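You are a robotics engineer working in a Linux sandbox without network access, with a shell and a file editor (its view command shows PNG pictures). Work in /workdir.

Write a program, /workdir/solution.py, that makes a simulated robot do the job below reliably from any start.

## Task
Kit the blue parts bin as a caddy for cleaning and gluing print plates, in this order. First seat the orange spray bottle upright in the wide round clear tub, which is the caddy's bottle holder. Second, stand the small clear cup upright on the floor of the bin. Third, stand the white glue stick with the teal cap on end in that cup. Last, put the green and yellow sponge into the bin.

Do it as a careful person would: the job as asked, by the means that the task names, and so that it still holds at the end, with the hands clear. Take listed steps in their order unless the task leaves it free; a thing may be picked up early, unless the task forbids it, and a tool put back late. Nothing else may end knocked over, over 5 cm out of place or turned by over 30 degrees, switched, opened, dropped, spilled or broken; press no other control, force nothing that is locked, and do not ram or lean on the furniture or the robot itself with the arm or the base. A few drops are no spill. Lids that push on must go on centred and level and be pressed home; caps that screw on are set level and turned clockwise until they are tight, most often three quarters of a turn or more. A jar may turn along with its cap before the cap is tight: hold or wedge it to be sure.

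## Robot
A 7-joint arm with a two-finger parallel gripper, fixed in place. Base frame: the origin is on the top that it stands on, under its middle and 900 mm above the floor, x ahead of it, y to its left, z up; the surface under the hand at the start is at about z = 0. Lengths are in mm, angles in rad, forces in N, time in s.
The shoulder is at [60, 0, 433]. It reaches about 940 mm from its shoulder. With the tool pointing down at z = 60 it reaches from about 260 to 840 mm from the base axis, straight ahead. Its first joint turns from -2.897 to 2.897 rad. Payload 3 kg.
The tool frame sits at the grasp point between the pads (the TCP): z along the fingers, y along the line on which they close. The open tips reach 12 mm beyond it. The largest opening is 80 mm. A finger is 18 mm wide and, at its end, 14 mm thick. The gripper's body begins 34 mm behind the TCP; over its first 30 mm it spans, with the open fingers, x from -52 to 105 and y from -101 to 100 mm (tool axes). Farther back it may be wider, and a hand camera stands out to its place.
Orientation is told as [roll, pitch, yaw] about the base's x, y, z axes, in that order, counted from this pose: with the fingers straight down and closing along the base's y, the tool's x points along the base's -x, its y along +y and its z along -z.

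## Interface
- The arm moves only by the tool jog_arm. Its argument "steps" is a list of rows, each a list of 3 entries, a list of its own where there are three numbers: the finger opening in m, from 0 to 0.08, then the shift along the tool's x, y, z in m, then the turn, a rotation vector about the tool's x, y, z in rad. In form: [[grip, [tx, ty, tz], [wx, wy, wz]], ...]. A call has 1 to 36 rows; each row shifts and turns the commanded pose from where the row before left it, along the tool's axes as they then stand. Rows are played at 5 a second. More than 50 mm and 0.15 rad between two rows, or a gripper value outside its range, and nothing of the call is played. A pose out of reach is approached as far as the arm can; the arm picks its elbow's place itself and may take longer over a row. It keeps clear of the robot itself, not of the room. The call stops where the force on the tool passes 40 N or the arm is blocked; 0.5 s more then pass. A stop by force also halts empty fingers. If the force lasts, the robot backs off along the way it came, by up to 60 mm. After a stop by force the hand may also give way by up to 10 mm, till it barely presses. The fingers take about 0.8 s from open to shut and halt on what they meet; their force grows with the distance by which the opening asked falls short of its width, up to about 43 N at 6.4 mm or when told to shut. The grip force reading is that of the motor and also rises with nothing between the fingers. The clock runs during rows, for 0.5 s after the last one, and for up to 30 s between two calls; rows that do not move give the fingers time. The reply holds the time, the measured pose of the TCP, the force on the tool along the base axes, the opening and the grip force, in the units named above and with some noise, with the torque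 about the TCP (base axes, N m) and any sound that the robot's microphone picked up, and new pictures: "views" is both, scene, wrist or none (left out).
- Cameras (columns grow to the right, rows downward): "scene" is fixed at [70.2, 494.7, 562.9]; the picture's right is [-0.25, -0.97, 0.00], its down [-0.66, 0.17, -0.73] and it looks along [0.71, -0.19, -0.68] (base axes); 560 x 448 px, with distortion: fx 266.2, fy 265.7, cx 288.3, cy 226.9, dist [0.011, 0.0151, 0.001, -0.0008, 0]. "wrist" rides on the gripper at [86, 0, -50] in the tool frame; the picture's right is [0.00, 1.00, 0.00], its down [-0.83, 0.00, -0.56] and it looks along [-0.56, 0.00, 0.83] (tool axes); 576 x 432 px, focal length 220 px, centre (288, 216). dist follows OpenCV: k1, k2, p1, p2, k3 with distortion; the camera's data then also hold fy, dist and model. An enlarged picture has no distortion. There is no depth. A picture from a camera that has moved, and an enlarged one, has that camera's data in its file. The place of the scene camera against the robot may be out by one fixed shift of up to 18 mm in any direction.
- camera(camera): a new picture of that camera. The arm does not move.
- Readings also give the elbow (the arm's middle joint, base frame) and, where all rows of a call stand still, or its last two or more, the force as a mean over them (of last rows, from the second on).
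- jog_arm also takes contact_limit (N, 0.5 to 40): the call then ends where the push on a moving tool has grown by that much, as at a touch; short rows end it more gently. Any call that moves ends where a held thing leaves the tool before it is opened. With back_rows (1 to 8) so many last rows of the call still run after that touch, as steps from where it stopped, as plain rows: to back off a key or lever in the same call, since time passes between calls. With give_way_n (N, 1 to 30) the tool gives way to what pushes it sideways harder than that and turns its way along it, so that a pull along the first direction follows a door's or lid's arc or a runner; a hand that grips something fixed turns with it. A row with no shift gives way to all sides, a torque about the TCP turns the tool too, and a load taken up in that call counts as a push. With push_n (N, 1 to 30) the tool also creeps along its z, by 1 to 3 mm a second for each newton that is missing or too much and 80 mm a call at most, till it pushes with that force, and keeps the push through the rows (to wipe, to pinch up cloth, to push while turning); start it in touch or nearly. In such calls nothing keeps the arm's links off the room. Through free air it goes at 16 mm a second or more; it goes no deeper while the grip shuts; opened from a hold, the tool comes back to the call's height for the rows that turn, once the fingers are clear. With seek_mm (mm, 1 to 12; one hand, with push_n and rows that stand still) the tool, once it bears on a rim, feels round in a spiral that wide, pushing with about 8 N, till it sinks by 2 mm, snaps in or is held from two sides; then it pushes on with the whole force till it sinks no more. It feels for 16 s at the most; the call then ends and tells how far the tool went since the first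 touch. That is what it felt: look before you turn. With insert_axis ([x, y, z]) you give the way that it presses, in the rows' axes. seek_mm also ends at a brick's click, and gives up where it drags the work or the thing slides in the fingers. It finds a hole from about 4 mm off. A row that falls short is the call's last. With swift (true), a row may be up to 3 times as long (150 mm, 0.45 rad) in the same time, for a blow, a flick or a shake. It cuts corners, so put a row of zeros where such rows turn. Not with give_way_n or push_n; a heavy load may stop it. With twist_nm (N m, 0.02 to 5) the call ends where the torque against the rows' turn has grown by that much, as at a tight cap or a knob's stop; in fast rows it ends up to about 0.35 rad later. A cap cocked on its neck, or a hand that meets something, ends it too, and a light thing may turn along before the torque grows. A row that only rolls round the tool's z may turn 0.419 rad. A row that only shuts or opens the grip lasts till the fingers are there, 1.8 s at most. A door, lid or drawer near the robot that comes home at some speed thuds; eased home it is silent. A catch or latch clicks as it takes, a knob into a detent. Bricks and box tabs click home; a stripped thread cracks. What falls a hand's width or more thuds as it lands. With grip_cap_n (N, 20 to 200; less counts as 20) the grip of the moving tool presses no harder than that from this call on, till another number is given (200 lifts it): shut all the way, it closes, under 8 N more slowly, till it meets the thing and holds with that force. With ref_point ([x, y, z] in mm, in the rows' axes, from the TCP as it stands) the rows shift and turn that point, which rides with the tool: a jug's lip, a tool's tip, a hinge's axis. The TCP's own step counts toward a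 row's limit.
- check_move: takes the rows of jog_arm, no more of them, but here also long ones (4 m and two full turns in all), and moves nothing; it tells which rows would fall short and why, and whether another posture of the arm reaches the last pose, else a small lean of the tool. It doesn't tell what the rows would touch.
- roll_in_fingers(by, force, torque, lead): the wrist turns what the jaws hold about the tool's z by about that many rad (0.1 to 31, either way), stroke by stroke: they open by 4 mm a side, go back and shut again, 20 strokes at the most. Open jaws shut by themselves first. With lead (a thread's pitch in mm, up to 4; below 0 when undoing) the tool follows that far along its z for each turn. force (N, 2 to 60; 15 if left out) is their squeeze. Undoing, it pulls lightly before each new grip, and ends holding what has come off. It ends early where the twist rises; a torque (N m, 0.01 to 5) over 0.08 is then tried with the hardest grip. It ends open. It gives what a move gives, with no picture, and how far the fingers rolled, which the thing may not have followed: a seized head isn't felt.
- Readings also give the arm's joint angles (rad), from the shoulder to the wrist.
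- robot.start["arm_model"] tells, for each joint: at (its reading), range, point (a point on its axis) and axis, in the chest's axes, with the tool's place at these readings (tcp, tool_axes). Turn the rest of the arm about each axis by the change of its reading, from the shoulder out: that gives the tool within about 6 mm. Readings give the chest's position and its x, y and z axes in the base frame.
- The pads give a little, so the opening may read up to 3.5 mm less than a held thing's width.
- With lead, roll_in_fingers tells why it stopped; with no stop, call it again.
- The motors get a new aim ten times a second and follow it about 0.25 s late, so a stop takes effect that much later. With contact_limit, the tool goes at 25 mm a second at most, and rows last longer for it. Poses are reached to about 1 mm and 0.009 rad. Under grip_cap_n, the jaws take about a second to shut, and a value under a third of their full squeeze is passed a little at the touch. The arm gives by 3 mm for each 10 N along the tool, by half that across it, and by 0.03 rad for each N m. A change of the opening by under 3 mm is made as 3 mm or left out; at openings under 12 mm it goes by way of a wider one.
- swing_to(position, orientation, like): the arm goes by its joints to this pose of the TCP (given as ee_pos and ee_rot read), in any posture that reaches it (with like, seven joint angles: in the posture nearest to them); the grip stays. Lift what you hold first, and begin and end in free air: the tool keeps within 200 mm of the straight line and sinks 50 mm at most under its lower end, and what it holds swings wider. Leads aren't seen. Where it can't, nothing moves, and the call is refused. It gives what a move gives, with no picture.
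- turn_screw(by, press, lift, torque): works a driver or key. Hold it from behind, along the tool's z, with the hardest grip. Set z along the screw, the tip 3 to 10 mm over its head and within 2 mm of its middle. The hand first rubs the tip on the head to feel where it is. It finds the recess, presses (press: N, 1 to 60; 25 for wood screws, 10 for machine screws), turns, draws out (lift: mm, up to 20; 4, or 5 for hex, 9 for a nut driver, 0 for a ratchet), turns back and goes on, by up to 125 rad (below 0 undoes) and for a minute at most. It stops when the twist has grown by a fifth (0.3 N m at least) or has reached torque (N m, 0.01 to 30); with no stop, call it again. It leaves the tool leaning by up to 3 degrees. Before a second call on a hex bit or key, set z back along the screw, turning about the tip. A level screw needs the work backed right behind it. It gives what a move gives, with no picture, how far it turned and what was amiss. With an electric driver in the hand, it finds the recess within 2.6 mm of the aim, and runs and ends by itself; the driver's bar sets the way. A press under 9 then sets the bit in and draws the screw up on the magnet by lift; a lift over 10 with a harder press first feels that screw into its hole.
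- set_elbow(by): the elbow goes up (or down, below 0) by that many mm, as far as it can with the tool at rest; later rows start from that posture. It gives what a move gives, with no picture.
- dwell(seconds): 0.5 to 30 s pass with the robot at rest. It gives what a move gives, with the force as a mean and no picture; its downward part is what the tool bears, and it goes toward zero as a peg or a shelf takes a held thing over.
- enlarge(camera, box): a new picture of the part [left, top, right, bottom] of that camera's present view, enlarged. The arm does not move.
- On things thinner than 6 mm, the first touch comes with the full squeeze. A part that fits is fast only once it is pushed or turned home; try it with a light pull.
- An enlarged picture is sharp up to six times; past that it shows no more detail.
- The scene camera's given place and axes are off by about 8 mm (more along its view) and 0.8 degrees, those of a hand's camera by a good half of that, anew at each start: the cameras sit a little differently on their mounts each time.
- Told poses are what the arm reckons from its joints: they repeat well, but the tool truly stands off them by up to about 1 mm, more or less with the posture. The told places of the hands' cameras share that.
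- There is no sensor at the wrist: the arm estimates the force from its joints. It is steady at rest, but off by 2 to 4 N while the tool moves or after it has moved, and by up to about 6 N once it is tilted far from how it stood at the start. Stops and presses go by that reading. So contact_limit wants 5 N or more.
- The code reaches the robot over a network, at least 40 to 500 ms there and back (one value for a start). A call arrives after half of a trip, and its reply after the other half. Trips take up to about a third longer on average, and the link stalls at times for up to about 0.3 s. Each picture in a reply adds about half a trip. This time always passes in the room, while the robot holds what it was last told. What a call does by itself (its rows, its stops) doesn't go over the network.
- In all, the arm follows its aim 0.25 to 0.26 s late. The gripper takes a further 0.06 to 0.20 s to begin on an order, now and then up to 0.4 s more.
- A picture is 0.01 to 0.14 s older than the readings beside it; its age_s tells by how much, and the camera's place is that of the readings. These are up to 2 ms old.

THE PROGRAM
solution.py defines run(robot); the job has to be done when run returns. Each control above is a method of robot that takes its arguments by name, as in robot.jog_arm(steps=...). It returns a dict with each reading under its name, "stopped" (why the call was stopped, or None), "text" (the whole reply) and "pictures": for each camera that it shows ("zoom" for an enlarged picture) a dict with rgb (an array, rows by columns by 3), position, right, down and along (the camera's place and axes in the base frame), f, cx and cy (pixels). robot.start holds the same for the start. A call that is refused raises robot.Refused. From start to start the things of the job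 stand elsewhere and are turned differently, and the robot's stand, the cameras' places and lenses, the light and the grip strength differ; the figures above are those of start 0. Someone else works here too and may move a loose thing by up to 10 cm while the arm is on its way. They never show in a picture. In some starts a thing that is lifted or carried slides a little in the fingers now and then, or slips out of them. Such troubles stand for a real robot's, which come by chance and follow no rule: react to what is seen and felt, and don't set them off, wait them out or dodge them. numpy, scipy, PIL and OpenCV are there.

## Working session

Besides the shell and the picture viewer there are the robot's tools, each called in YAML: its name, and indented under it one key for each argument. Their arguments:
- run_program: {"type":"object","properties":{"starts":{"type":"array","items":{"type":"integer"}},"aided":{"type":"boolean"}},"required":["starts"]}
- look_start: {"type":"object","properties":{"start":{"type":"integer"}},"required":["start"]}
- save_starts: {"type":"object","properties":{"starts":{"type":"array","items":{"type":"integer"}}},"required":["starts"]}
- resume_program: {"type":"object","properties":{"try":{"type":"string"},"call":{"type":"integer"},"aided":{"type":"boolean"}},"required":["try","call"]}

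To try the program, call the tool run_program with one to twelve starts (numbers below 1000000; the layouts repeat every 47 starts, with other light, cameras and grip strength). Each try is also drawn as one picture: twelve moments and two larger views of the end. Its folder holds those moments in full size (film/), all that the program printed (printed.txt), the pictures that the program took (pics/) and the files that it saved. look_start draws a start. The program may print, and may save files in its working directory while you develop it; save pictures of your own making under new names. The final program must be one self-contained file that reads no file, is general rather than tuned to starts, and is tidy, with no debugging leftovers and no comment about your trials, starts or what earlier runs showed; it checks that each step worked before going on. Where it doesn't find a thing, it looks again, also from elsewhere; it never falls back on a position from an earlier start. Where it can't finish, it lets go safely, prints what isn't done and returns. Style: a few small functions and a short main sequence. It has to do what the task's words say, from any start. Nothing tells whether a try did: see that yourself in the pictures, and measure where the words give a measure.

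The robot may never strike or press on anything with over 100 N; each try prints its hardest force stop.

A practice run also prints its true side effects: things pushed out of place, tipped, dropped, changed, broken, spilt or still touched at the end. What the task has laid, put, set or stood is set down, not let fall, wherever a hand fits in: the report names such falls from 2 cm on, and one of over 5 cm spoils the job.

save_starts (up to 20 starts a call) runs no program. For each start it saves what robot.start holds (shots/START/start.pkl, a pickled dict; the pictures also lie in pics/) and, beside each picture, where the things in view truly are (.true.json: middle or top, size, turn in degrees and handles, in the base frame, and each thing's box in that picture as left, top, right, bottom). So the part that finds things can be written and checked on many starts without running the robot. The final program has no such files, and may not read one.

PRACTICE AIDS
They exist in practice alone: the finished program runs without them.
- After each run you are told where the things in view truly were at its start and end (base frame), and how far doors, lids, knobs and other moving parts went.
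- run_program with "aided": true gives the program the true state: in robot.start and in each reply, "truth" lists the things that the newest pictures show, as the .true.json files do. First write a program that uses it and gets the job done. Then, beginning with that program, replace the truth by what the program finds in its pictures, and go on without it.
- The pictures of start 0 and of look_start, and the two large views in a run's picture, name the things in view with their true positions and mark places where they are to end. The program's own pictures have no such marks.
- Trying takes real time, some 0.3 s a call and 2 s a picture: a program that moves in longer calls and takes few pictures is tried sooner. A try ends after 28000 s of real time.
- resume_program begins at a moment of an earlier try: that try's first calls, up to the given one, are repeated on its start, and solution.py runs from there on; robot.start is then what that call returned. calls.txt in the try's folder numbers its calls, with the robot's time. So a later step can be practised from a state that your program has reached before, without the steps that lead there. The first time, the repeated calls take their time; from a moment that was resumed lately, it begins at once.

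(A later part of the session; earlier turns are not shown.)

View /workdir/v.png

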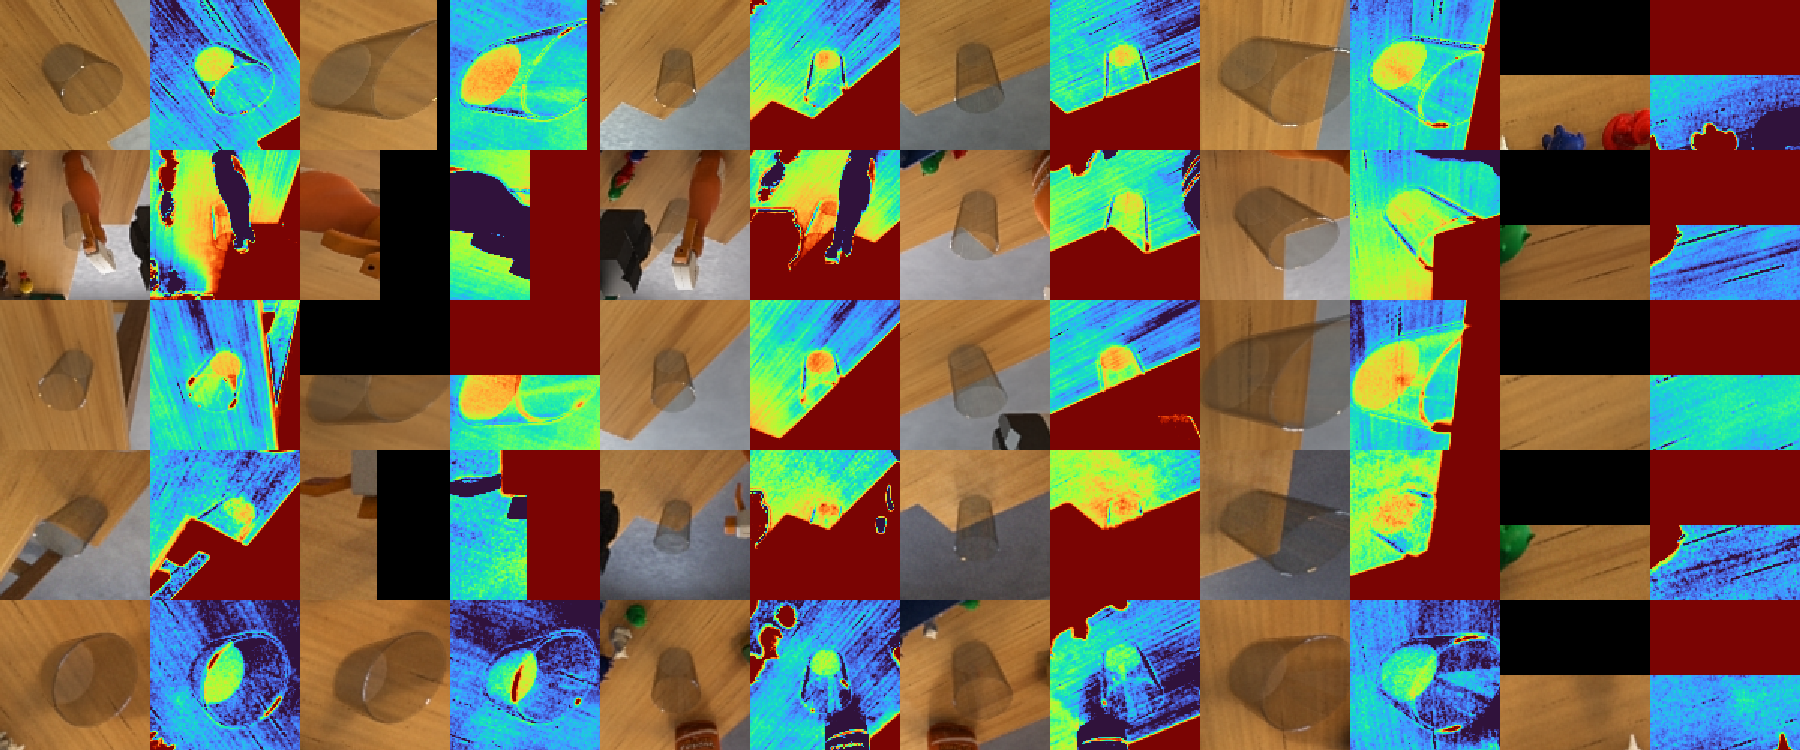

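```bash
cd /workdir && ls && ls dev runs && cat build.sh && cat dev/p1_geom.py dev/p0_log.py
```

```text
arr.py
build.sh
cal.py
col.py
dev
dump.py
feas.py
ld.py
lg.sh
meas.py
mont.py
offplan.py
pics
runs
shots
slides.py
solution.py
start0
sv.py
t1.py
v
v.png
dev:
base.py
e1.py
e2.py
e3.py
e4.py
kin.py
p0_log.py
p1_geom.py
p2_plan.py
p3_fit.py
p3_truth.py
p4_job.py

runs:
004_start0
005_start17
006_start17
007_start10
008_start12
009_start10
010_start10
010_start27
010_start3
010_start30
010_start37
010_start5
011_start10
011_start14
011_start21
011_start22
011_start24
011_start27
011_start30
011_start35
011_start38
011_start42
011_start45
011_start6
#!/bin/bash
cd /workdir; cat dev/p1_geom.py dev/p0_log.py dev/p2_plan.py dev/p3_$1.py dev/p4_job.py > solution.py
"""Kit the parts bin as a caddy: bottle in the tub, cup on the floor, glue stick in the cup, sponge.

Lengths are in mm, angles in degrees unless named otherwise, and poses are 4x4 matrices in the
base frame. A grasp is the pose of the tool in the frame of the thing that it holds.
"""
from dataclasses import dataclass, field

import cv2
import numpy as np
from scipy.ndimage import map_coordinates
from scipy.spatial.transform import Rotation


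class Stuck(Exception):
    """A step cannot be finished."""


# ---------------------------------------------------------------- geometry

def pose(x=0.0, y=0.0, z=0.0, yaw=0.0, pitch=0.0, roll=0.0):
    matrix = np.eye(4)
    matrix[:3, :3] = Rotation.from_euler("xyz", [roll, pitch, yaw], degrees=True).as_matrix()
    matrix[:3, 3] = x, y, z
    return matrix


def moved(frame, points):
    return np.asarray(points, float) @ frame[:3, :3].T + frame[:3, 3]


def raised(frame, height):
    return pose(z=height) @ frame


def apart(a, b):
    return np.linalg.norm(a[:3, 3] - b[:3, 3])


def dot(a, b):
    return (a * b).sum(-1, keepdims=True)


def unit(v):
    return v / (np.linalg.norm(v, axis=-1, keepdims=True) + 1e-9)


def ring(z, rx, ry=None, x=0.0, count=24):
    angle = np.linspace(0, 2 * np.pi, count, endpoint=False)
    return np.c_[x + rx * np.cos(angle), (ry or rx) * np.sin(angle), np.full(count, z)]


def rings(*levels):
    return np.vstack([ring(*level) for level in levels])


def slab(profile, half_width):
    """Corners of an (x, z) profile drawn out to both sides along y."""
    return np.array([(x, y, z) for x, z in profile for y in (-half_width, half_width)], float)


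def block(xs, ys, zs):
    return np.array([(x, y, z) for x in xs for y in ys for z in zs], float)


def outline(corners, spacing):
    """Evenly spaced points round the convex hull of 2D points."""
    hull = cv2.convexHull(np.float32(corners))[:, 0]
    hull = np.vstack([hull, hull[:1]])
    way = np.r_[0, np.linalg.norm(np.diff(hull, axis=0), axis=1).cumsum()]
    at = np.arange(0, way[-1], spacing)
    return np.c_[np.interp(at, way, hull[:, 0]), np.interp(at, way, hull[:, 1])]


def skirt(corners):
    """Points on the curtain that hangs from a convex part: what a descending hand must miss."""
    edge = outline(corners[:, :2], 8)
    top = corners[:, 2].max()
    return np.vstack([np.c_[edge, np.full(len(edge), z)] for z in np.arange(top, top / 3, -16)])


# ---------------------------------------------------------------- the things

DOWN = pose(pitch=180)
SPINS = np.array([pose(yaw=yaw) for yaw in range(0, 360, 15)])


def grasps(point, leans):
    """Grasps that close along the y of `point`, lean toward its x, with the camera on either side."""
    return [point @ pose(pitch=lean) @ pose(yaw=flip) @ DOWN for lean in leans for flip in (0, 180)]


@dataclass
class Grip:
    """One way to hold a thing: the grasps, the widths it may read, the openings to come and go with, the squeeze."""
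    grasps: list
    widths: tuple
    opening: float
    parting: float
    force: float


@dataclass(eq=False)
class Thing:
    """Convex parts as (colour, corners), grips, turns that leave it the same, its standing pose."""
    name: str
    parts: list
    grips: list = field(default_factory=list)
    twins: np.ndarray = field(default_factory=lambda: SPINS[:1])
    standing: np.ndarray = field(default_factory=pose)

    @property
    def corners(self):
        return np.vstack([corners for _, corners in self.parts])


LEANS = (0, 5, -5, 10, -10, 18, -18, 26, -26, 35, -35, 45, -45)

BOTTLE = Thing("spray bottle", [
    ("orange", rings((0, 38, 23), (10, 42, 26), (95, 42, 26), (135, 15))),
    ("orange", rings((135, 14), (152, 17), (175, 17))),
    ("orange", slab([(56, 199), (56, 219), (42, 219), (42, 199)], 9)),
    ("orange", slab([(32, 192), (42, 192), (48, 170), (46, 150), (41, 150)], 6)),
    ("white", slab([(-42, 180), (-33, 212), (-22, 220), (43, 225), (43, 197), (-20, 186)], 13))],
    [Grip(grasps(pose(z=200), LEANS[:5]) + grasps(pose(z=205), LEANS[5:9]) + grasps(pose(z=212), LEANS[9:11])
          + grasps(pose(x=-14, z=208), (-35, -45, -55)) + grasps(pose(x=-26, z=204), (-60, -70)), (19, 30), 64, 44, 200)])
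CUP = Thing("cup", [("clear", rings((0, 29), (85, 35.5)))],
            [Grip(grasps(pose(y=34.5, z=82), LEANS), (1, 9), 30, 8, 20)], SPINS)
GLUE = Thing("glue stick", [("white", rings((0, 12), (60, 12))), ("teal", rings((60, 12.3), (97, 12.3)))],
             [Grip(grasps(pose(z=96), LEANS), (19, 28), 56, 30, 25)], SPINS)
SPONGE = Thing("sponge", [("yellow", block((-45, 45), (-30, 30), (-16, 9))),
                          ("green", block((-45, 45), (-30, 30), (9, 16)))],
               [Grip(grasps(pose(x=30, z=7), (0, 10, 20, 30)), (12, 66), 80, 80, 20),
                Grip([grasp for y in (0, -17, 17)
                      for grasp in grasps(pose(46, y, pitch=90) @ pose(yaw=90), LEANS[:5])], (3, 38), 60, 46, 20)],
               np.array([pose(), pose(yaw=180)]), pose(z=48, pitch=-90))
TUB = Thing("tub", [("clear", rings((0, 50), (82, 55)))], twins=SPINS)
BIN = Thing("bin", [("blue", block((-75, -72), (-117, 117), (0, 125))),
                    ("blue", block((72, 75), (-117, 117), (0, 125))),
                    ("blue", block((-75, 75), (114, 117), (0, 125))),
                    ("blue", block((-75, 75), (-117, -114), (0, 76)))],
            [Grip([grasp for x in (-73.5, 73.5) for y in (-85, -55, -25)
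                   for grasp in grasps(pose(x, y, 117, yaw=90), (0,))], (1, 9), 26, 26, 30)])
FLOOR = 4           # thickness of the floors of bin, tub and cup


# ---------------------------------------------------------------- DEV
import pickle, time, warnings
warnings.filterwarnings('ignore')
SHOTS = []
def log(*a):
    out = []
    for v in a:
        if isinstance(v, dict) and "ee_pos" in v:
            out.append(f"t={v['time']} p={v['ee_pos']} r={v['ee_rot']} F={v['force']} w={v['width']} ff={v['finger_force']} q={np.round(v['joint angles'],2).tolist()}" + (f" STOP {v['stopped']}" if v['stopped'] else ""))
            extra = [l for l in v["text"].split("\n") if l.split(":")[0] not in ("time","ee_pos","ee_rot","force","ft_torque","width","finger_force","joint angles","elbow","chest position","chest axes") and not l.startswith("joints allow") and "mean" not in l and l != v['stopped']]
            if extra: out.append("TEXT " + " | ".join(extra))
        else: out.append(str(v))
    with open("log.txt", "a") as f: f.write(" ".join(out) + "\n")
def fmt(T):
    return f"{T[:3,3].round(1).tolist()} rpy{Rotation.from_matrix(T[:3,:3]).as_euler('xyz',degrees=True).round(1).tolist()}"
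```

```bash
cd /workdir && cat dev/p2_plan.py dev/p3_truth.py
```

```text
# ---------------------------------------------------------------- what the arm can reach and clear

SHOULDER = np.array([60.0, 0.0, 433.0])
UPPER_ARM, FOREARM, FOREARM_KINK = 326.6, 392.8, np.radians(12.1)
STRETCH = (222, 713)            # usable distances from the shoulder to the wrist
LAST_JOINT = (-3.6, 2.03)       # rad
HOVER = 280                     # height of the tool's point at which an empty hand clears everything
STAND = np.vstack([skirt(block((0, 150), (-215, 215), (100,))), skirt(ring(420, 85, x=60))])
HAND = [block((-20, 20), (-102, 102), (-104, -34)), block((-52, -20), (-17, 17), (-83, -41)),
        block((20, 108), (-13, 13), (-95, -44)), block((20, 68), (-68, -20), (-145, -104))]
FINGER = block((-10, 10), (0, 14.5), (-34, 12))     # bends outward toward the palm


def posture(tools):
    """Elbow-up posture: wrist (from the shoulder), its cross axis and the last three joints (rad)."""
    along = tools[:, :3, 2]
    flange = tools[:, :3, 3] - 207 * along - SHOULDER
    crank = unit(np.cross(along, np.cross([0, 0, 1], flange)))
    for _ in range(8):
        wrist = flange - 88 * crank
        span = np.linalg.norm(wrist, axis=1, keepdims=True)
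        normal = unit(np.cross([0, 0, 1], wrist))
        cosine = (span ** 2 + FOREARM ** 2 - UPPER_ARM ** 2) / (2 * span * FOREARM)
        dip = np.arccos(cosine.clip(-1, 1)) + FOREARM_KINK
        forearm = (wrist * np.cos(dip) - np.cross(wrist, normal) * np.sin(dip)) / span
        across = unit(forearm - along * dot(forearm, along))
        crank = across * np.where(dot(across, crank) < 0, -1, 1)
    axis = np.cross(crank, along)
    twist = np.arctan2(dot(np.cross(normal, axis), forearm), dot(normal, axis))
    bend = np.arctan2(dot(forearm, crank), dot(forearm, along))
    last = np.arctan2(dot(crank, tools[:, :3, 1]), -dot(crank, tools[:, :3, 0]))
    return wrist, axis, np.hstack([twist, bend, np.where(last > 2.35, last - 2 * np.pi, last)])


def reach_margin(tools):
    """How far each pose lies within the arm's limits; 20 or more is plenty, below 0 is outside."""
    wrist, _, joints = posture(tools)
    span = np.linalg.norm(wrist, axis=1)
    twist, bend, last = joints.T
    return np.min([2 * (span - STRETCH[0]), 2 * (STRETCH[1] - span), 30 * (1.7 - abs(twist)),
                   80 * (bend + 0.5), 80 * (2.9 - bend),
                   100 * (last - LAST_JOINT[0]), 100 * (LAST_JOINT[1] - last)], axis=0)


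def box_distance(points, corners):
    low, high = corners.min(0), corners.max(0)
    beyond = abs(points - np.float32(low + high) / 2) - np.float32(high - low) / 2
    return np.sqrt((beyond.clip(min=0) ** 2).sum(-1)) + beyond.max(-1).clip(max=0)


def lowest(tools, corners):
    return (tools[:, 2, :3] @ corners.T).min(1) + tools[:, 2, 3]


def clearance(tools, opening, obstacles):
    """Least distance from the fingers, hand and wrist to the obstacle points, for each pose."""
    result = np.full(len(tools), 99.0)
    for first in range(0, len(tools), 100):
        some = tools[first:first + 100]
        centres = some[:, :3, 3] - 60 * some[:, :3, 2]
        near = obstacles[box_distance(obstacles, centres) < 230]
        if len(near) == 0:
            continue
        local = np.float32((near - some[:, None, :3, 3]) @ some[:, :3, :3])
        gaps = [box_distance(local, part) for part in HAND]
        gaps.append(np.maximum(np.hypot(local[..., 0], local[..., 1]) - 45, abs(local[..., 2] + 195) - 92))
        local[..., 1] = abs(local[..., 1]) - opening / 2 - (-0.57 * (local[..., 2] + 4)).clip(0, 11)
        gaps.append(box_distance(local, FINGER))
        wrist, axis, _ = posture(some)
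        offset = near - (SHOULDER + wrist)[:, None]
        gaps.append(np.linalg.norm(offset - dot(offset, axis[:, None]).clip(-10, 70) * axis[:, None], axis=2) - 52)
        result[first:first + 100] = np.min(gaps, axis=(0, 2))
    return result


def rate(tools, opening, obstacles):
    """Merit of poses that are come at from straight above; below 0 a pose cannot be used."""
    margin = np.minimum(reach_margin(tools), reach_margin(raised(tools, 40)) + 8)
    body = lowest(tools, np.vstack(HAND))
    margin = np.minimum(margin, body - 3)
    open_to = margin > 0
    margin[open_to] = np.minimum(margin[open_to], clearance(tools[open_to], opening, obstacles) - 1)
    ease = 1 - 0.1 * np.arccos(-tools[:, 2, 2].clip(-1, 1)) - 0.008 * (55 - body).clip(min=0)
    return np.where(margin > 0, 30 * np.tanh(margin / 18) * ease, -1)


def within_reach(tools):
    """The poses, each shifted toward or away from the shoulder as far as the arm needs."""
    tools = tools.copy()
    for _ in range(4):
        span = np.linalg.norm(posture(tools)[0], axis=1, keepdims=True)
        tools[:, :3, 3] += 1.1 * (span.clip(*STRETCH) - span) * unit((tools[:, :3, 3] - SHOULDER) * [1, 1, 0])
    return tools


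def line(start, end, step, turn=0.1):
    """Poses after `start` on the straight way to `end`, `step` mm and `turn` rad apart at most."""
    spin = Rotation.from_matrix(start[:3, :3].T @ end[:3, :3]).as_rotvec()
    count = int(max(apart(start, end) / step, np.linalg.norm(spin) / turn)) + 1
    share = np.arange(1, count + 1)[:, None] / count
    tools = np.tile(start, (count, 1, 1))
    tools[:, :3, :3] = start[:3, :3] @ Rotation.from_rotvec(share * spin).as_matrix()
    tools[:, :3, 3] += share * (end - start)[:3, 3]
    return tools


def arcs(start, end):
    """Ways round the shoulder from `start` to `end`, for each sense of turning about the vertical."""
    change = Rotation.from_matrix(end[:3, :3] @ start[:3, :3].T)
    *_, qz, qw = change.as_quat(canonical=True)
    yaw = 2 * np.arctan2(qz, qw)
    tip = (Rotation.from_euler("z", -yaw) * change).as_rotvec()
    ends = np.array([start[:3, 3], end[:3, 3]]) - SHOULDER
    polar = np.c_[np.hypot(ends[:, 0], ends[:, 1]), np.arctan2(ends[:, 1], ends[:, 0]), ends[:, 2]]
    for turn in (yaw, yaw - 2 * np.pi, yaw + 2 * np.pi):
        count = int(max(apart(start, end) / 18, (abs(turn) + np.linalg.norm(tip)) / 0.07)) + 2
        share = (1 - np.cos(np.linspace(0, np.pi, count + 1)[1:, None])) / 2
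        radius, bearing, height = (polar[0] + share * (polar[1] - polar[0])).T
        tools = np.tile(start, (count, 1, 1))
        turning = Rotation.from_euler("z", share * turn) * Rotation.from_rotvec(share * tip)
        tools[:, :3, :3] = turning.as_matrix() @ start[:3, :3]
        tools[:, :3, 3] = SHOULDER + np.c_[radius * np.cos(bearing), radius * np.sin(bearing), height]
        yield tools


def route(start, end, level, last_joint):
    """Up to `level`, across and down, turning the way that the last joint has room for."""
    top_start, top_end = (raised(tool, max(level - tool[2, 3], 0)) for tool in (start, end))

    def overrun(tools):
        angles = np.unwrap(np.r_[last_joint, posture(within_reach(tools))[2][:, 2]])
        return abs(angles - angles.clip(*LAST_JOINT))[1:].mean() + 1e-4 * len(tools)

    across = min(arcs(top_start, top_end), key=overrun)
    return within_reach(np.vstack([line(start, top_start, 25), across, line(top_end, end, 25)]))


# ---------------------------------------------------------------- moving

class Arm:
    """The robot's moves in terms of poses; `reading` is its latest reply."""

    def __init__(self, robot):
        self.robot = robot
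        self.reading = robot.start
        self.opening = 80.0

    @property
    def tool(self):
        roll, pitch, yaw = np.degrees(self.reading["ee_rot"])
        return pose(*self.reading["ee_pos"], yaw, pitch, roll) @ DOWN

    def jog(self, steps, **limits):
        rows = [[self.opening / 1000, (step[:3, 3] / 1000).tolist(),
                 Rotation.from_matrix(step[:3, :3]).as_rotvec().tolist()] for step in steps]
        self.reading = self.robot.jog_arm(steps=rows, **limits)
        log("   jog", len(rows), limits, self.reading)
        return not self.reading["stopped"]

    def follow(self, tools, **limits):
        """Go through the poses; False if something stopped the arm."""
        path = [self.tool]
        for tool in tools:
            path += list(line(path[-1], tool, 45, 0.14))
        for first in range(1, len(path), 36):
            leg = np.array([self.tool] + path[first:first + 36]) if first == 1 else np.array(path[first - 1:first + 36])
            if not self.jog(np.linalg.inv(leg[:-1]) @ leg[1:], **limits):
                return False
        return True

    def move(self, target, step=20, **limits):
        return self.follow(line(self.tool, target, step), **limits)

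    def travel(self, target, level):
        """Go to a pose in free air by way of the height `level`, and trim the error left."""
        way = route(self.tool, target, level, self.reading["joint angles"][6])
        arrived = self.follow(way) and self.move(way[-1])
        log("   travel err", round(apart(self.tool, way[-1]), 1), "model", posture(way[-1:])[2].round(2))
        return arrived

    def fingers(self, opening, force=200):
        self.opening = float(opening)
        self.jog([np.eye(4)], grip_cap_n=force)
        self.jog([np.eye(4)] * 2)

    def holds(self, grip):
        return grip.widths[0] < self.reading["width"] < grip.widths[1]


NAMES={"alcohol spray bottle":BOTTLE,"rinsing cup":CUP,"glue stick":GLUE,"sponge":SPONGE,"parts bin":BIN,"sample tub":TUB}
def true_pose(t):
    thing=NAMES[t["name"]]
    if thing is SPONGE:
        c=np.array(t["corners"]); e=[c[1]-c[0],c[2]-c[1]]; e.sort(key=lambda v:-np.hypot(*v[:2]))
        yaw=np.degrees(np.arctan2(e[0][1],e[0][0]))
        if t["top_z"]-t["centre"][2]>38: return pose(*t["centre"],yaw+90,-90)
        if t["top_z"]-t["centre"][2]>26: return pose(*t["centre"],yaw,0,90)
        return pose(*t["centre"],yaw)
    p=pose(*t["centre"][:2],t["foot_top_z"][0],t["yaw"])
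    if thing is BOTTLE: p=p@pose(yaw=180)@pose(x=-7.5)
    return p
def pack(pic):
    pic=dict(pic); pic["png"]=cv2.imencode(".png",pic.pop("rgb"))[1]; return pic
def proj(pic,P):
    d=np.asarray(P,float)-pic['position']; z=d@pic['along']
    return np.stack([pic['cx']+pic['f']*(d@pic['right'])/z,pic['cy']+pic['f']*(d@pic['down'])/z],-1)
class Eyes:
    def __init__(s,arm):
        s.arm=arm; s.places={}; s.tilt={}; s.raw={}; s.take(arm.robot.start)
    def take(s,r):
        for t in r["truth"]:
            if t["name"] in NAMES:
                th=NAMES[t["name"]]; new=true_pose(t)
                if th in s.places and apart(new,s.places[th])>4 and th is not getattr(s,"cur",None): log("   MOVED",th.name,fmt(s.places[th]),fmt(new))
                s.places[th]=new; s.tilt[th]=t.get("tilt"); s.raw[t["name"]]=t
    def snap(s,tag,thing=None,scene=False):
        r=s.arm.robot.camera(camera="wrist"); s.take(r); pic=r["pictures"]["wrist"]; zoom=None
        if thing is not None:
            if scene or not any(NAMES.get(t["name"]) is thing for t in r["truth"]): s.take(s.arm.robot.camera(camera="scene"))
            px=proj(pic,moved(s.places[thing],thing.corners)); lo,hi=px.min(0),px.max(0); m=0.15*(hi-lo).max()+12
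            lo=(lo-m).clip(0,(575,431)); hi=(hi+m).clip(0,(576,432))
            if (hi-lo).min()>20 and tag.split()[0] in ("hover","bin","after","end"):
                zoom=pack(s.arm.robot.enlarge(camera="wrist",box=[int(v) for v in (*lo,*hi)])["pictures"]["zoom"])
        SHOTS.append(dict(tag=tag,pic=pack(pic),zoom=zoom,tool=s.arm.tool,truth=dict(s.raw),seen=[t["name"] for t in r["truth"]],width=s.arm.reading["width"]))
    def survey(s):
        s.snap("start"); t0=s.arm.tool
        B=s.places[BIN]; b=np.degrees(np.arctan2(B[1,3],B[0,3]-60))
        for yaw in (-50,60):
            s.arm.travel(pose(60,yaw=b)@pose(380,0,400,yaw=yaw)@DOWN,400); s.snap("sweep")
        s.study_bin()
    def study_bin(s):
        B=s.places[BIN]; b=np.degrees(np.arctan2(B[1,3],B[0,3]-60))
        for yaw in (80,0,-80):
            t=pose(*B[:2,3],yaw=b)@pose(-60,yaw=yaw)@pose(-20,0,330)@DOWN
            s.arm.travel(t,330); s.snap("bin",BIN)
    def locate(s,thing,tag=""):
        s.cur=thing; old=s.places[thing]; s.snap(tag+" "+thing.name,thing); new=s.places[thing]
        log("look",tag,thing.name,fmt(new),"tilt",s.tilt[thing],"shift",round(apart(old,new),1),"in tool",(np.linalg.inv(s.arm.tool)@new)[:3,3].round(1).tolist(),"w",s.arm.reading["width"])
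        return new
    def free_spots(s):
        B=s.places[BIN]; out=[]
        for y in range(-400,100,50):
            p=B@pose(-290,y); r=np.hypot(*(p[:2,3]-SHOULDER[:2]))
            if 450<r<700 and all(np.hypot(*(q-p)[:2,3])>110 for q in s.places.values()): out.append((abs(r-580),p[:2,3]))
        out.sort(key=lambda v:v[0]); return [p for _,p in out[:3]]
```

```bash
cd /workdir && cat dev/p4_job.py
```

```text
# ---------------------------------------------------------------- where things are to go

EASY_RADIUS = 808   # from the shoulder's axis; farther out the hand cannot stand upright in the bin


def radius(place):
    return np.hypot(*(place[:2, 3] - SHOULDER[:2]))


def within(frame, place):
    return (np.linalg.inv(frame) @ place)[:3, 3]


def bin_is_far(places):
    return radius(places[BIN] @ pose(y=45)) > EASY_RADIUS


def near_side(places):
    """The sign of the bin's x on the side that faces the robot."""
    return np.sign(within(places[BIN], pose(*SHOULDER))[0])


def tub_in_front(places):
    return within(places[BIN], places[TUB])[1] < 0


def tub_shove(places):
    """How the tub has to slide so that the free end of the bin is within reach."""
    y = within(places[BIN], places[TUB])[1]
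    return places[BIN][:3, 1] * (30 - y if bin_is_far(places) and y < 20 else 0)


def bottle_goals(places):
    """Across the bin if the hand is to work behind the bottle; else with the nozzle to the back."""
    seat = pose(*tub_shove(places)) @ places[BIN] @ pose(*within(places[BIN], places[TUB])) @ pose(z=FLOOR)
    if bin_is_far(places):
        return np.array([seat @ pose(yaw=yaw) for yaw in (60, 75, 90, 105)])
    return np.array([seat @ pose(yaw=yaw * near_side(places)) @ pose(y=-5, yaw=flip)
                     for yaw in (15, 30) for flip in (0, 180)])


def cup_goals(places):
    """The corner of the bin's free end on the robot's side, which leaves room for the sponge."""
    return places[BIN] @ pose(31 * near_side(places), 69 if tub_in_front(places) else -73, FLOOR) @ SPINS


def glue_goals(places):
    inward = -near_side(places) * places[BIN][:2, 0]
    return pose(*(places[CUP][:2, 3] + 6 * inward), 2 * FLOOR) @ SPINS


def sponge_goals(places):
    """On end beside the cup, wherever it stays clear of the walls and of what is in the bin."""
    points = np.unique(obstacles(places, but=SPONGE)[:, :2].round(1), axis=0)

    def gap(spot):
        hull = cv2.convexHull(np.float32(moved(spot, SPONGE.corners)[:, :2]))
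        near = points[np.hypot(*(points - spot[:2, 3]).T) < 60]
        return min((-cv2.pointPolygonTest(hull, tuple(point), True) for point in near), default=60)

    spots = np.array([places[BIN] @ pose(-x * near_side(places), y, FLOOR) @ spin @ SPONGE.standing
                      for x in range(20, 45, 4) for spin in SPINS
                      for y in (range(27, 80, 8) if tub_in_front(places) else range(-82, -30, 8))])
    gaps = np.array([gap(spot) for spot in spots])
    return spots[gaps >= min(5, gaps.max() - 2)]


def stands_in(thing, holder, leeway):
    """A test of whether the thing is upright on the holder's floor, near enough to its axis."""
    def test(places):
        x, y, z = within(places[holder], places[thing])
        return np.hypot(x, y) < leeway and z < 15 and places[thing][2, 2] > 0.96
    return test


def in_bin(thing, places):
    x, y, z = within(places[BIN], places[thing])
    return abs(x) < 72 and abs(y) < 114 and z < 90


@dataclass
class Step:
    """One part of the job; `slack` is how far short of the floor the thing may be let go."""
    words: str
    thing: Thing
    goals: object
    slack: int
    done: object


STEPS = [
    Step("seat the spray bottle in the tub", BOTTLE, bottle_goals, 0, stands_in(BOTTLE, TUB, 25)),
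    Step("stand the cup in the bin", CUP, cup_goals, 15,
         lambda places: in_bin(CUP, places) and stands_in(CUP, BIN, 110)(places)),
    Step("stand the glue stick in the cup", GLUE, glue_goals, 6, stands_in(GLUE, CUP, 24)),
    Step("put the sponge into the bin", SPONGE, sponge_goals, 13, lambda places: in_bin(SPONGE, places))]


# ---------------------------------------------------------------- choosing grasps

@dataclass
class Plan:
    """One pick and place: the grip, its grasp, the twin that it takes, and the goal for that twin."""
    grip: Grip
    grasp: np.ndarray
    twin: np.ndarray
    goal: np.ndarray
    final: bool


def obstacles(places, but):
    return np.vstack([STAND] + [skirt(moved(place, corners)) for thing, place in places.items()
                                if thing is not but for _, corners in thing.parts])


def both(a, b):
    """Merit of two poses that are both needed: mostly that of the worse."""
    return np.minimum(a, b) + 0.1 * np.maximum(a, b) * (np.minimum(a, b) > 0)


def make_plan(step, eyes):
    """Straight to a goal if one grasp serves both ends well, else by way of a free spot on the bench."""
    thing, goals = step.thing, step.goals(eyes.places)
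    points = obstacles(eyes.places, but=thing)
    options = [(grip, grasp) for grip in thing.grips for grasp in grip.grasps]
    here = np.array([rate(eyes.places[thing] @ thing.twins @ grasp, grip.opening, points) for grip, grasp in options])
    there = np.array([rate(raised(goals @ grasp, step.slack), grip.parting, points) for grip, grasp in options])
    take, leave = here.max(1), there.max(1)
    direct = both(take, leave)
    best = direct.argmax()
    log("plan", thing.name, "take", take.max().round(1), "leave", leave.max().round(1), "direct", take[best].round(1), leave[best].round(1), best)
    spots = eyes.free_spots() if direct[best] <= 0.6 * leave.max() else []
    if spots:
        rests = np.array([pose(*spot) @ spin @ thing.standing for spot in spots for spin in SPINS])
        between = np.array([rate(rests @ grasp, grip.opening, points) for grip, grasp in options])
        staged = both(both(between, take[:, None]), both(between, leave[:, None]).max(0))
        first, rest = np.unravel_index(staged.argmax(), staged.shape)
        log("  staged", staged.max().round(1), first, take[first].round(1), between[first, rest].round(1))
        if staged.max() > max(1.3 * direct[best], 0):
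            return Plan(*options[first], thing.twins[here[first].argmax()], rests[rest], False)
    if direct[best] <= 0:
        raise Stuck(f"the hand has no way to take the {thing.name} to its place")
    return Plan(*options[best], thing.twins[here[best].argmax()], goals[there[best].argmax()], True)


# ---------------------------------------------------------------- the job

def pick(arm, eyes, thing, plan):
    """Close on the thing, looking again on the way down; False if it has moved or was missed."""
    planned = eyes.places[thing]
    arm.opening = plan.grip.opening
    arm.travel(raised(planned @ plan.twin @ plan.grasp, 90), HOVER)
    for height in (40, 36):
        if apart(eyes.locate(thing, "hover" if height == 40 else "near"), planned) > 12:
            return False
        tool = eyes.places[thing] @ plan.twin @ plan.grasp
        arm.move(raised(tool, height))
    if arm.move(tool, 10, contact_limit=9):
        arm.fingers(0, plan.grip.force)
        log("GRIP", thing.name, arm.reading["width"])
        if arm.holds(plan.grip):
            return True
        arm.fingers(plan.grip.opening)
    arm.move(raised(arm.tool, 60), 10)
    return False


def set_down(arm, eyes, thing, plan, slack):
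    """Lower the held thing till it touches, or as far as the hand has room; False if it jams."""
    shove = tub_shove(eyes.places) if thing is BOTTLE and plan.final else np.zeros(3)
    tool = plan.goal @ plan.grasp
    entry = pose(*-shove) @ tool
    heights = np.arange(slack + 1.0)
    room = clearance(np.array([raised(tool, height) for height in heights]), plan.grip.parting,
                     obstacles(eyes.places, but=thing))
    short = heights[np.argmax(room >= min(1.5, room.max()))]
    log("set down", thing.name, fmt(tool), "short by", short, "room", room[[0, -1]].round(1))
    arm.move(raised(entry, 140), 15)
    if not arm.move(raised(entry, 35), 10, contact_limit=10):
        return False
    arm.move(raised(entry, short), 4, contact_limit=8)
    if shove.any():
        tool = raised(tool, arm.tool[2, 3] - tool[2, 3] + 5)
        arm.follow([raised(arm.tool, 5), *line(raised(arm.tool, 5), pose(*9 * unit(shove)) @ tool, 5), tool])
        arm.move(raised(tool, -7), 4, contact_limit=8)
        eyes.places[TUB] = pose(*shove) @ eyes.places[TUB]
    eyes.locate(thing, "down")
    arm.fingers(plan.grip.parting)
    eyes.places[thing] = plan.goal
    arm.move(raised(arm.tool, 30), 8)
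    arm.travel(raised(tool, 130), 0)
    return True


def carry(arm, eyes, step, plan):
    """Take the held thing to the plan's goal and set it down."""
    thing = step.thing
    hang = arm.tool[2, 3] - moved(eyes.places[thing], thing.corners)[:, 2].min()
    entry = pose(*-tub_shove(eyes.places) * (thing is BOTTLE and plan.final)) @ plan.goal @ plan.grasp
    ok = arm.move(raised(arm.tool, 30), 8)
    eyes.locate(thing, "lifted")
    ok = ok and arm.holds(plan.grip) and arm.travel(raised(entry, 160), hang + (170 if thing is BOTTLE else 260))
    eyes.locate(thing, "carried")
    if ok and set_down(arm, eyes, thing, plan, step.slack if plan.final else 0):
        return
    log("LOST", thing.name)
    arm.robot.dwell(seconds=2)
    eyes.locate(thing, "lost")
    arm.fingers(plan.grip.opening)
    arm.move(raised(arm.tool, 60))


def carry_out(arm, eyes, step):
    for _ in range(8):
        plan = make_plan(step, eyes)
        log("  grasp", fmt(plan.grasp), "goal in bin", fmt(np.linalg.inv(eyes.places[BIN]) @ plan.goal), plan.final)
        if pick(arm, eyes, step.thing, plan):
            carry(arm, eyes, step, plan)
        eyes.locate(step.thing, "after")
        if step.done(eyes.places):
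            return
        if (eyes.tilt[step.thing] or 0) > 20: raise Stuck("tipped")
    raise Stuck(f"the {step.thing.name} did not get to its place")


def draw_bin_nearer(arm, eyes):
    """Slide a far bin a little toward the robot by its side wall."""
    if not bin_is_far(eyes.places):
        return
    grip = BIN.grips[0]
    best = rate(eyes.places[BIN] @ np.array(grip.grasps), grip.opening, obstacles(eyes.places, but=BIN)).argmax()
    if pick(arm, eyes, BIN, Plan(grip, grip.grasps[best], pose(), None, True)):
        slide = pose(*(eyes.places[BIN][:3, :3] @ [8 * near_side(eyes.places), -41, 0]))
        arm.move(slide @ arm.tool, 4)
        arm.fingers(grip.opening)
        arm.move(raised(arm.tool, 60), 10)
        for thing in (BIN, TUB):
            eyes.places[thing] = slide @ eyes.places[thing]
    eyes.study_bin()


def run(robot):
    arm = Arm(robot)
    eyes = Eyes(arm)
    try:
        eyes.survey()
        draw_bin_nearer(arm, eyes)
        for step in STEPS:
            carry_out(arm, eyes, step)
        arm.travel(raised(arm.tool, 80), HOVER)
        eyes.locate(BIN, "end")
        for t, p in eyes.places.items(): log("END", t.name, fmt(np.linalg.inv(eyes.places[BIN]) @ p), eyes.tilt[t])
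    except Stuck as why:
        print("Not done:", why)
    finally:
        pickle.dump(SHOTS, open("shots.pkl", "wb"))
```

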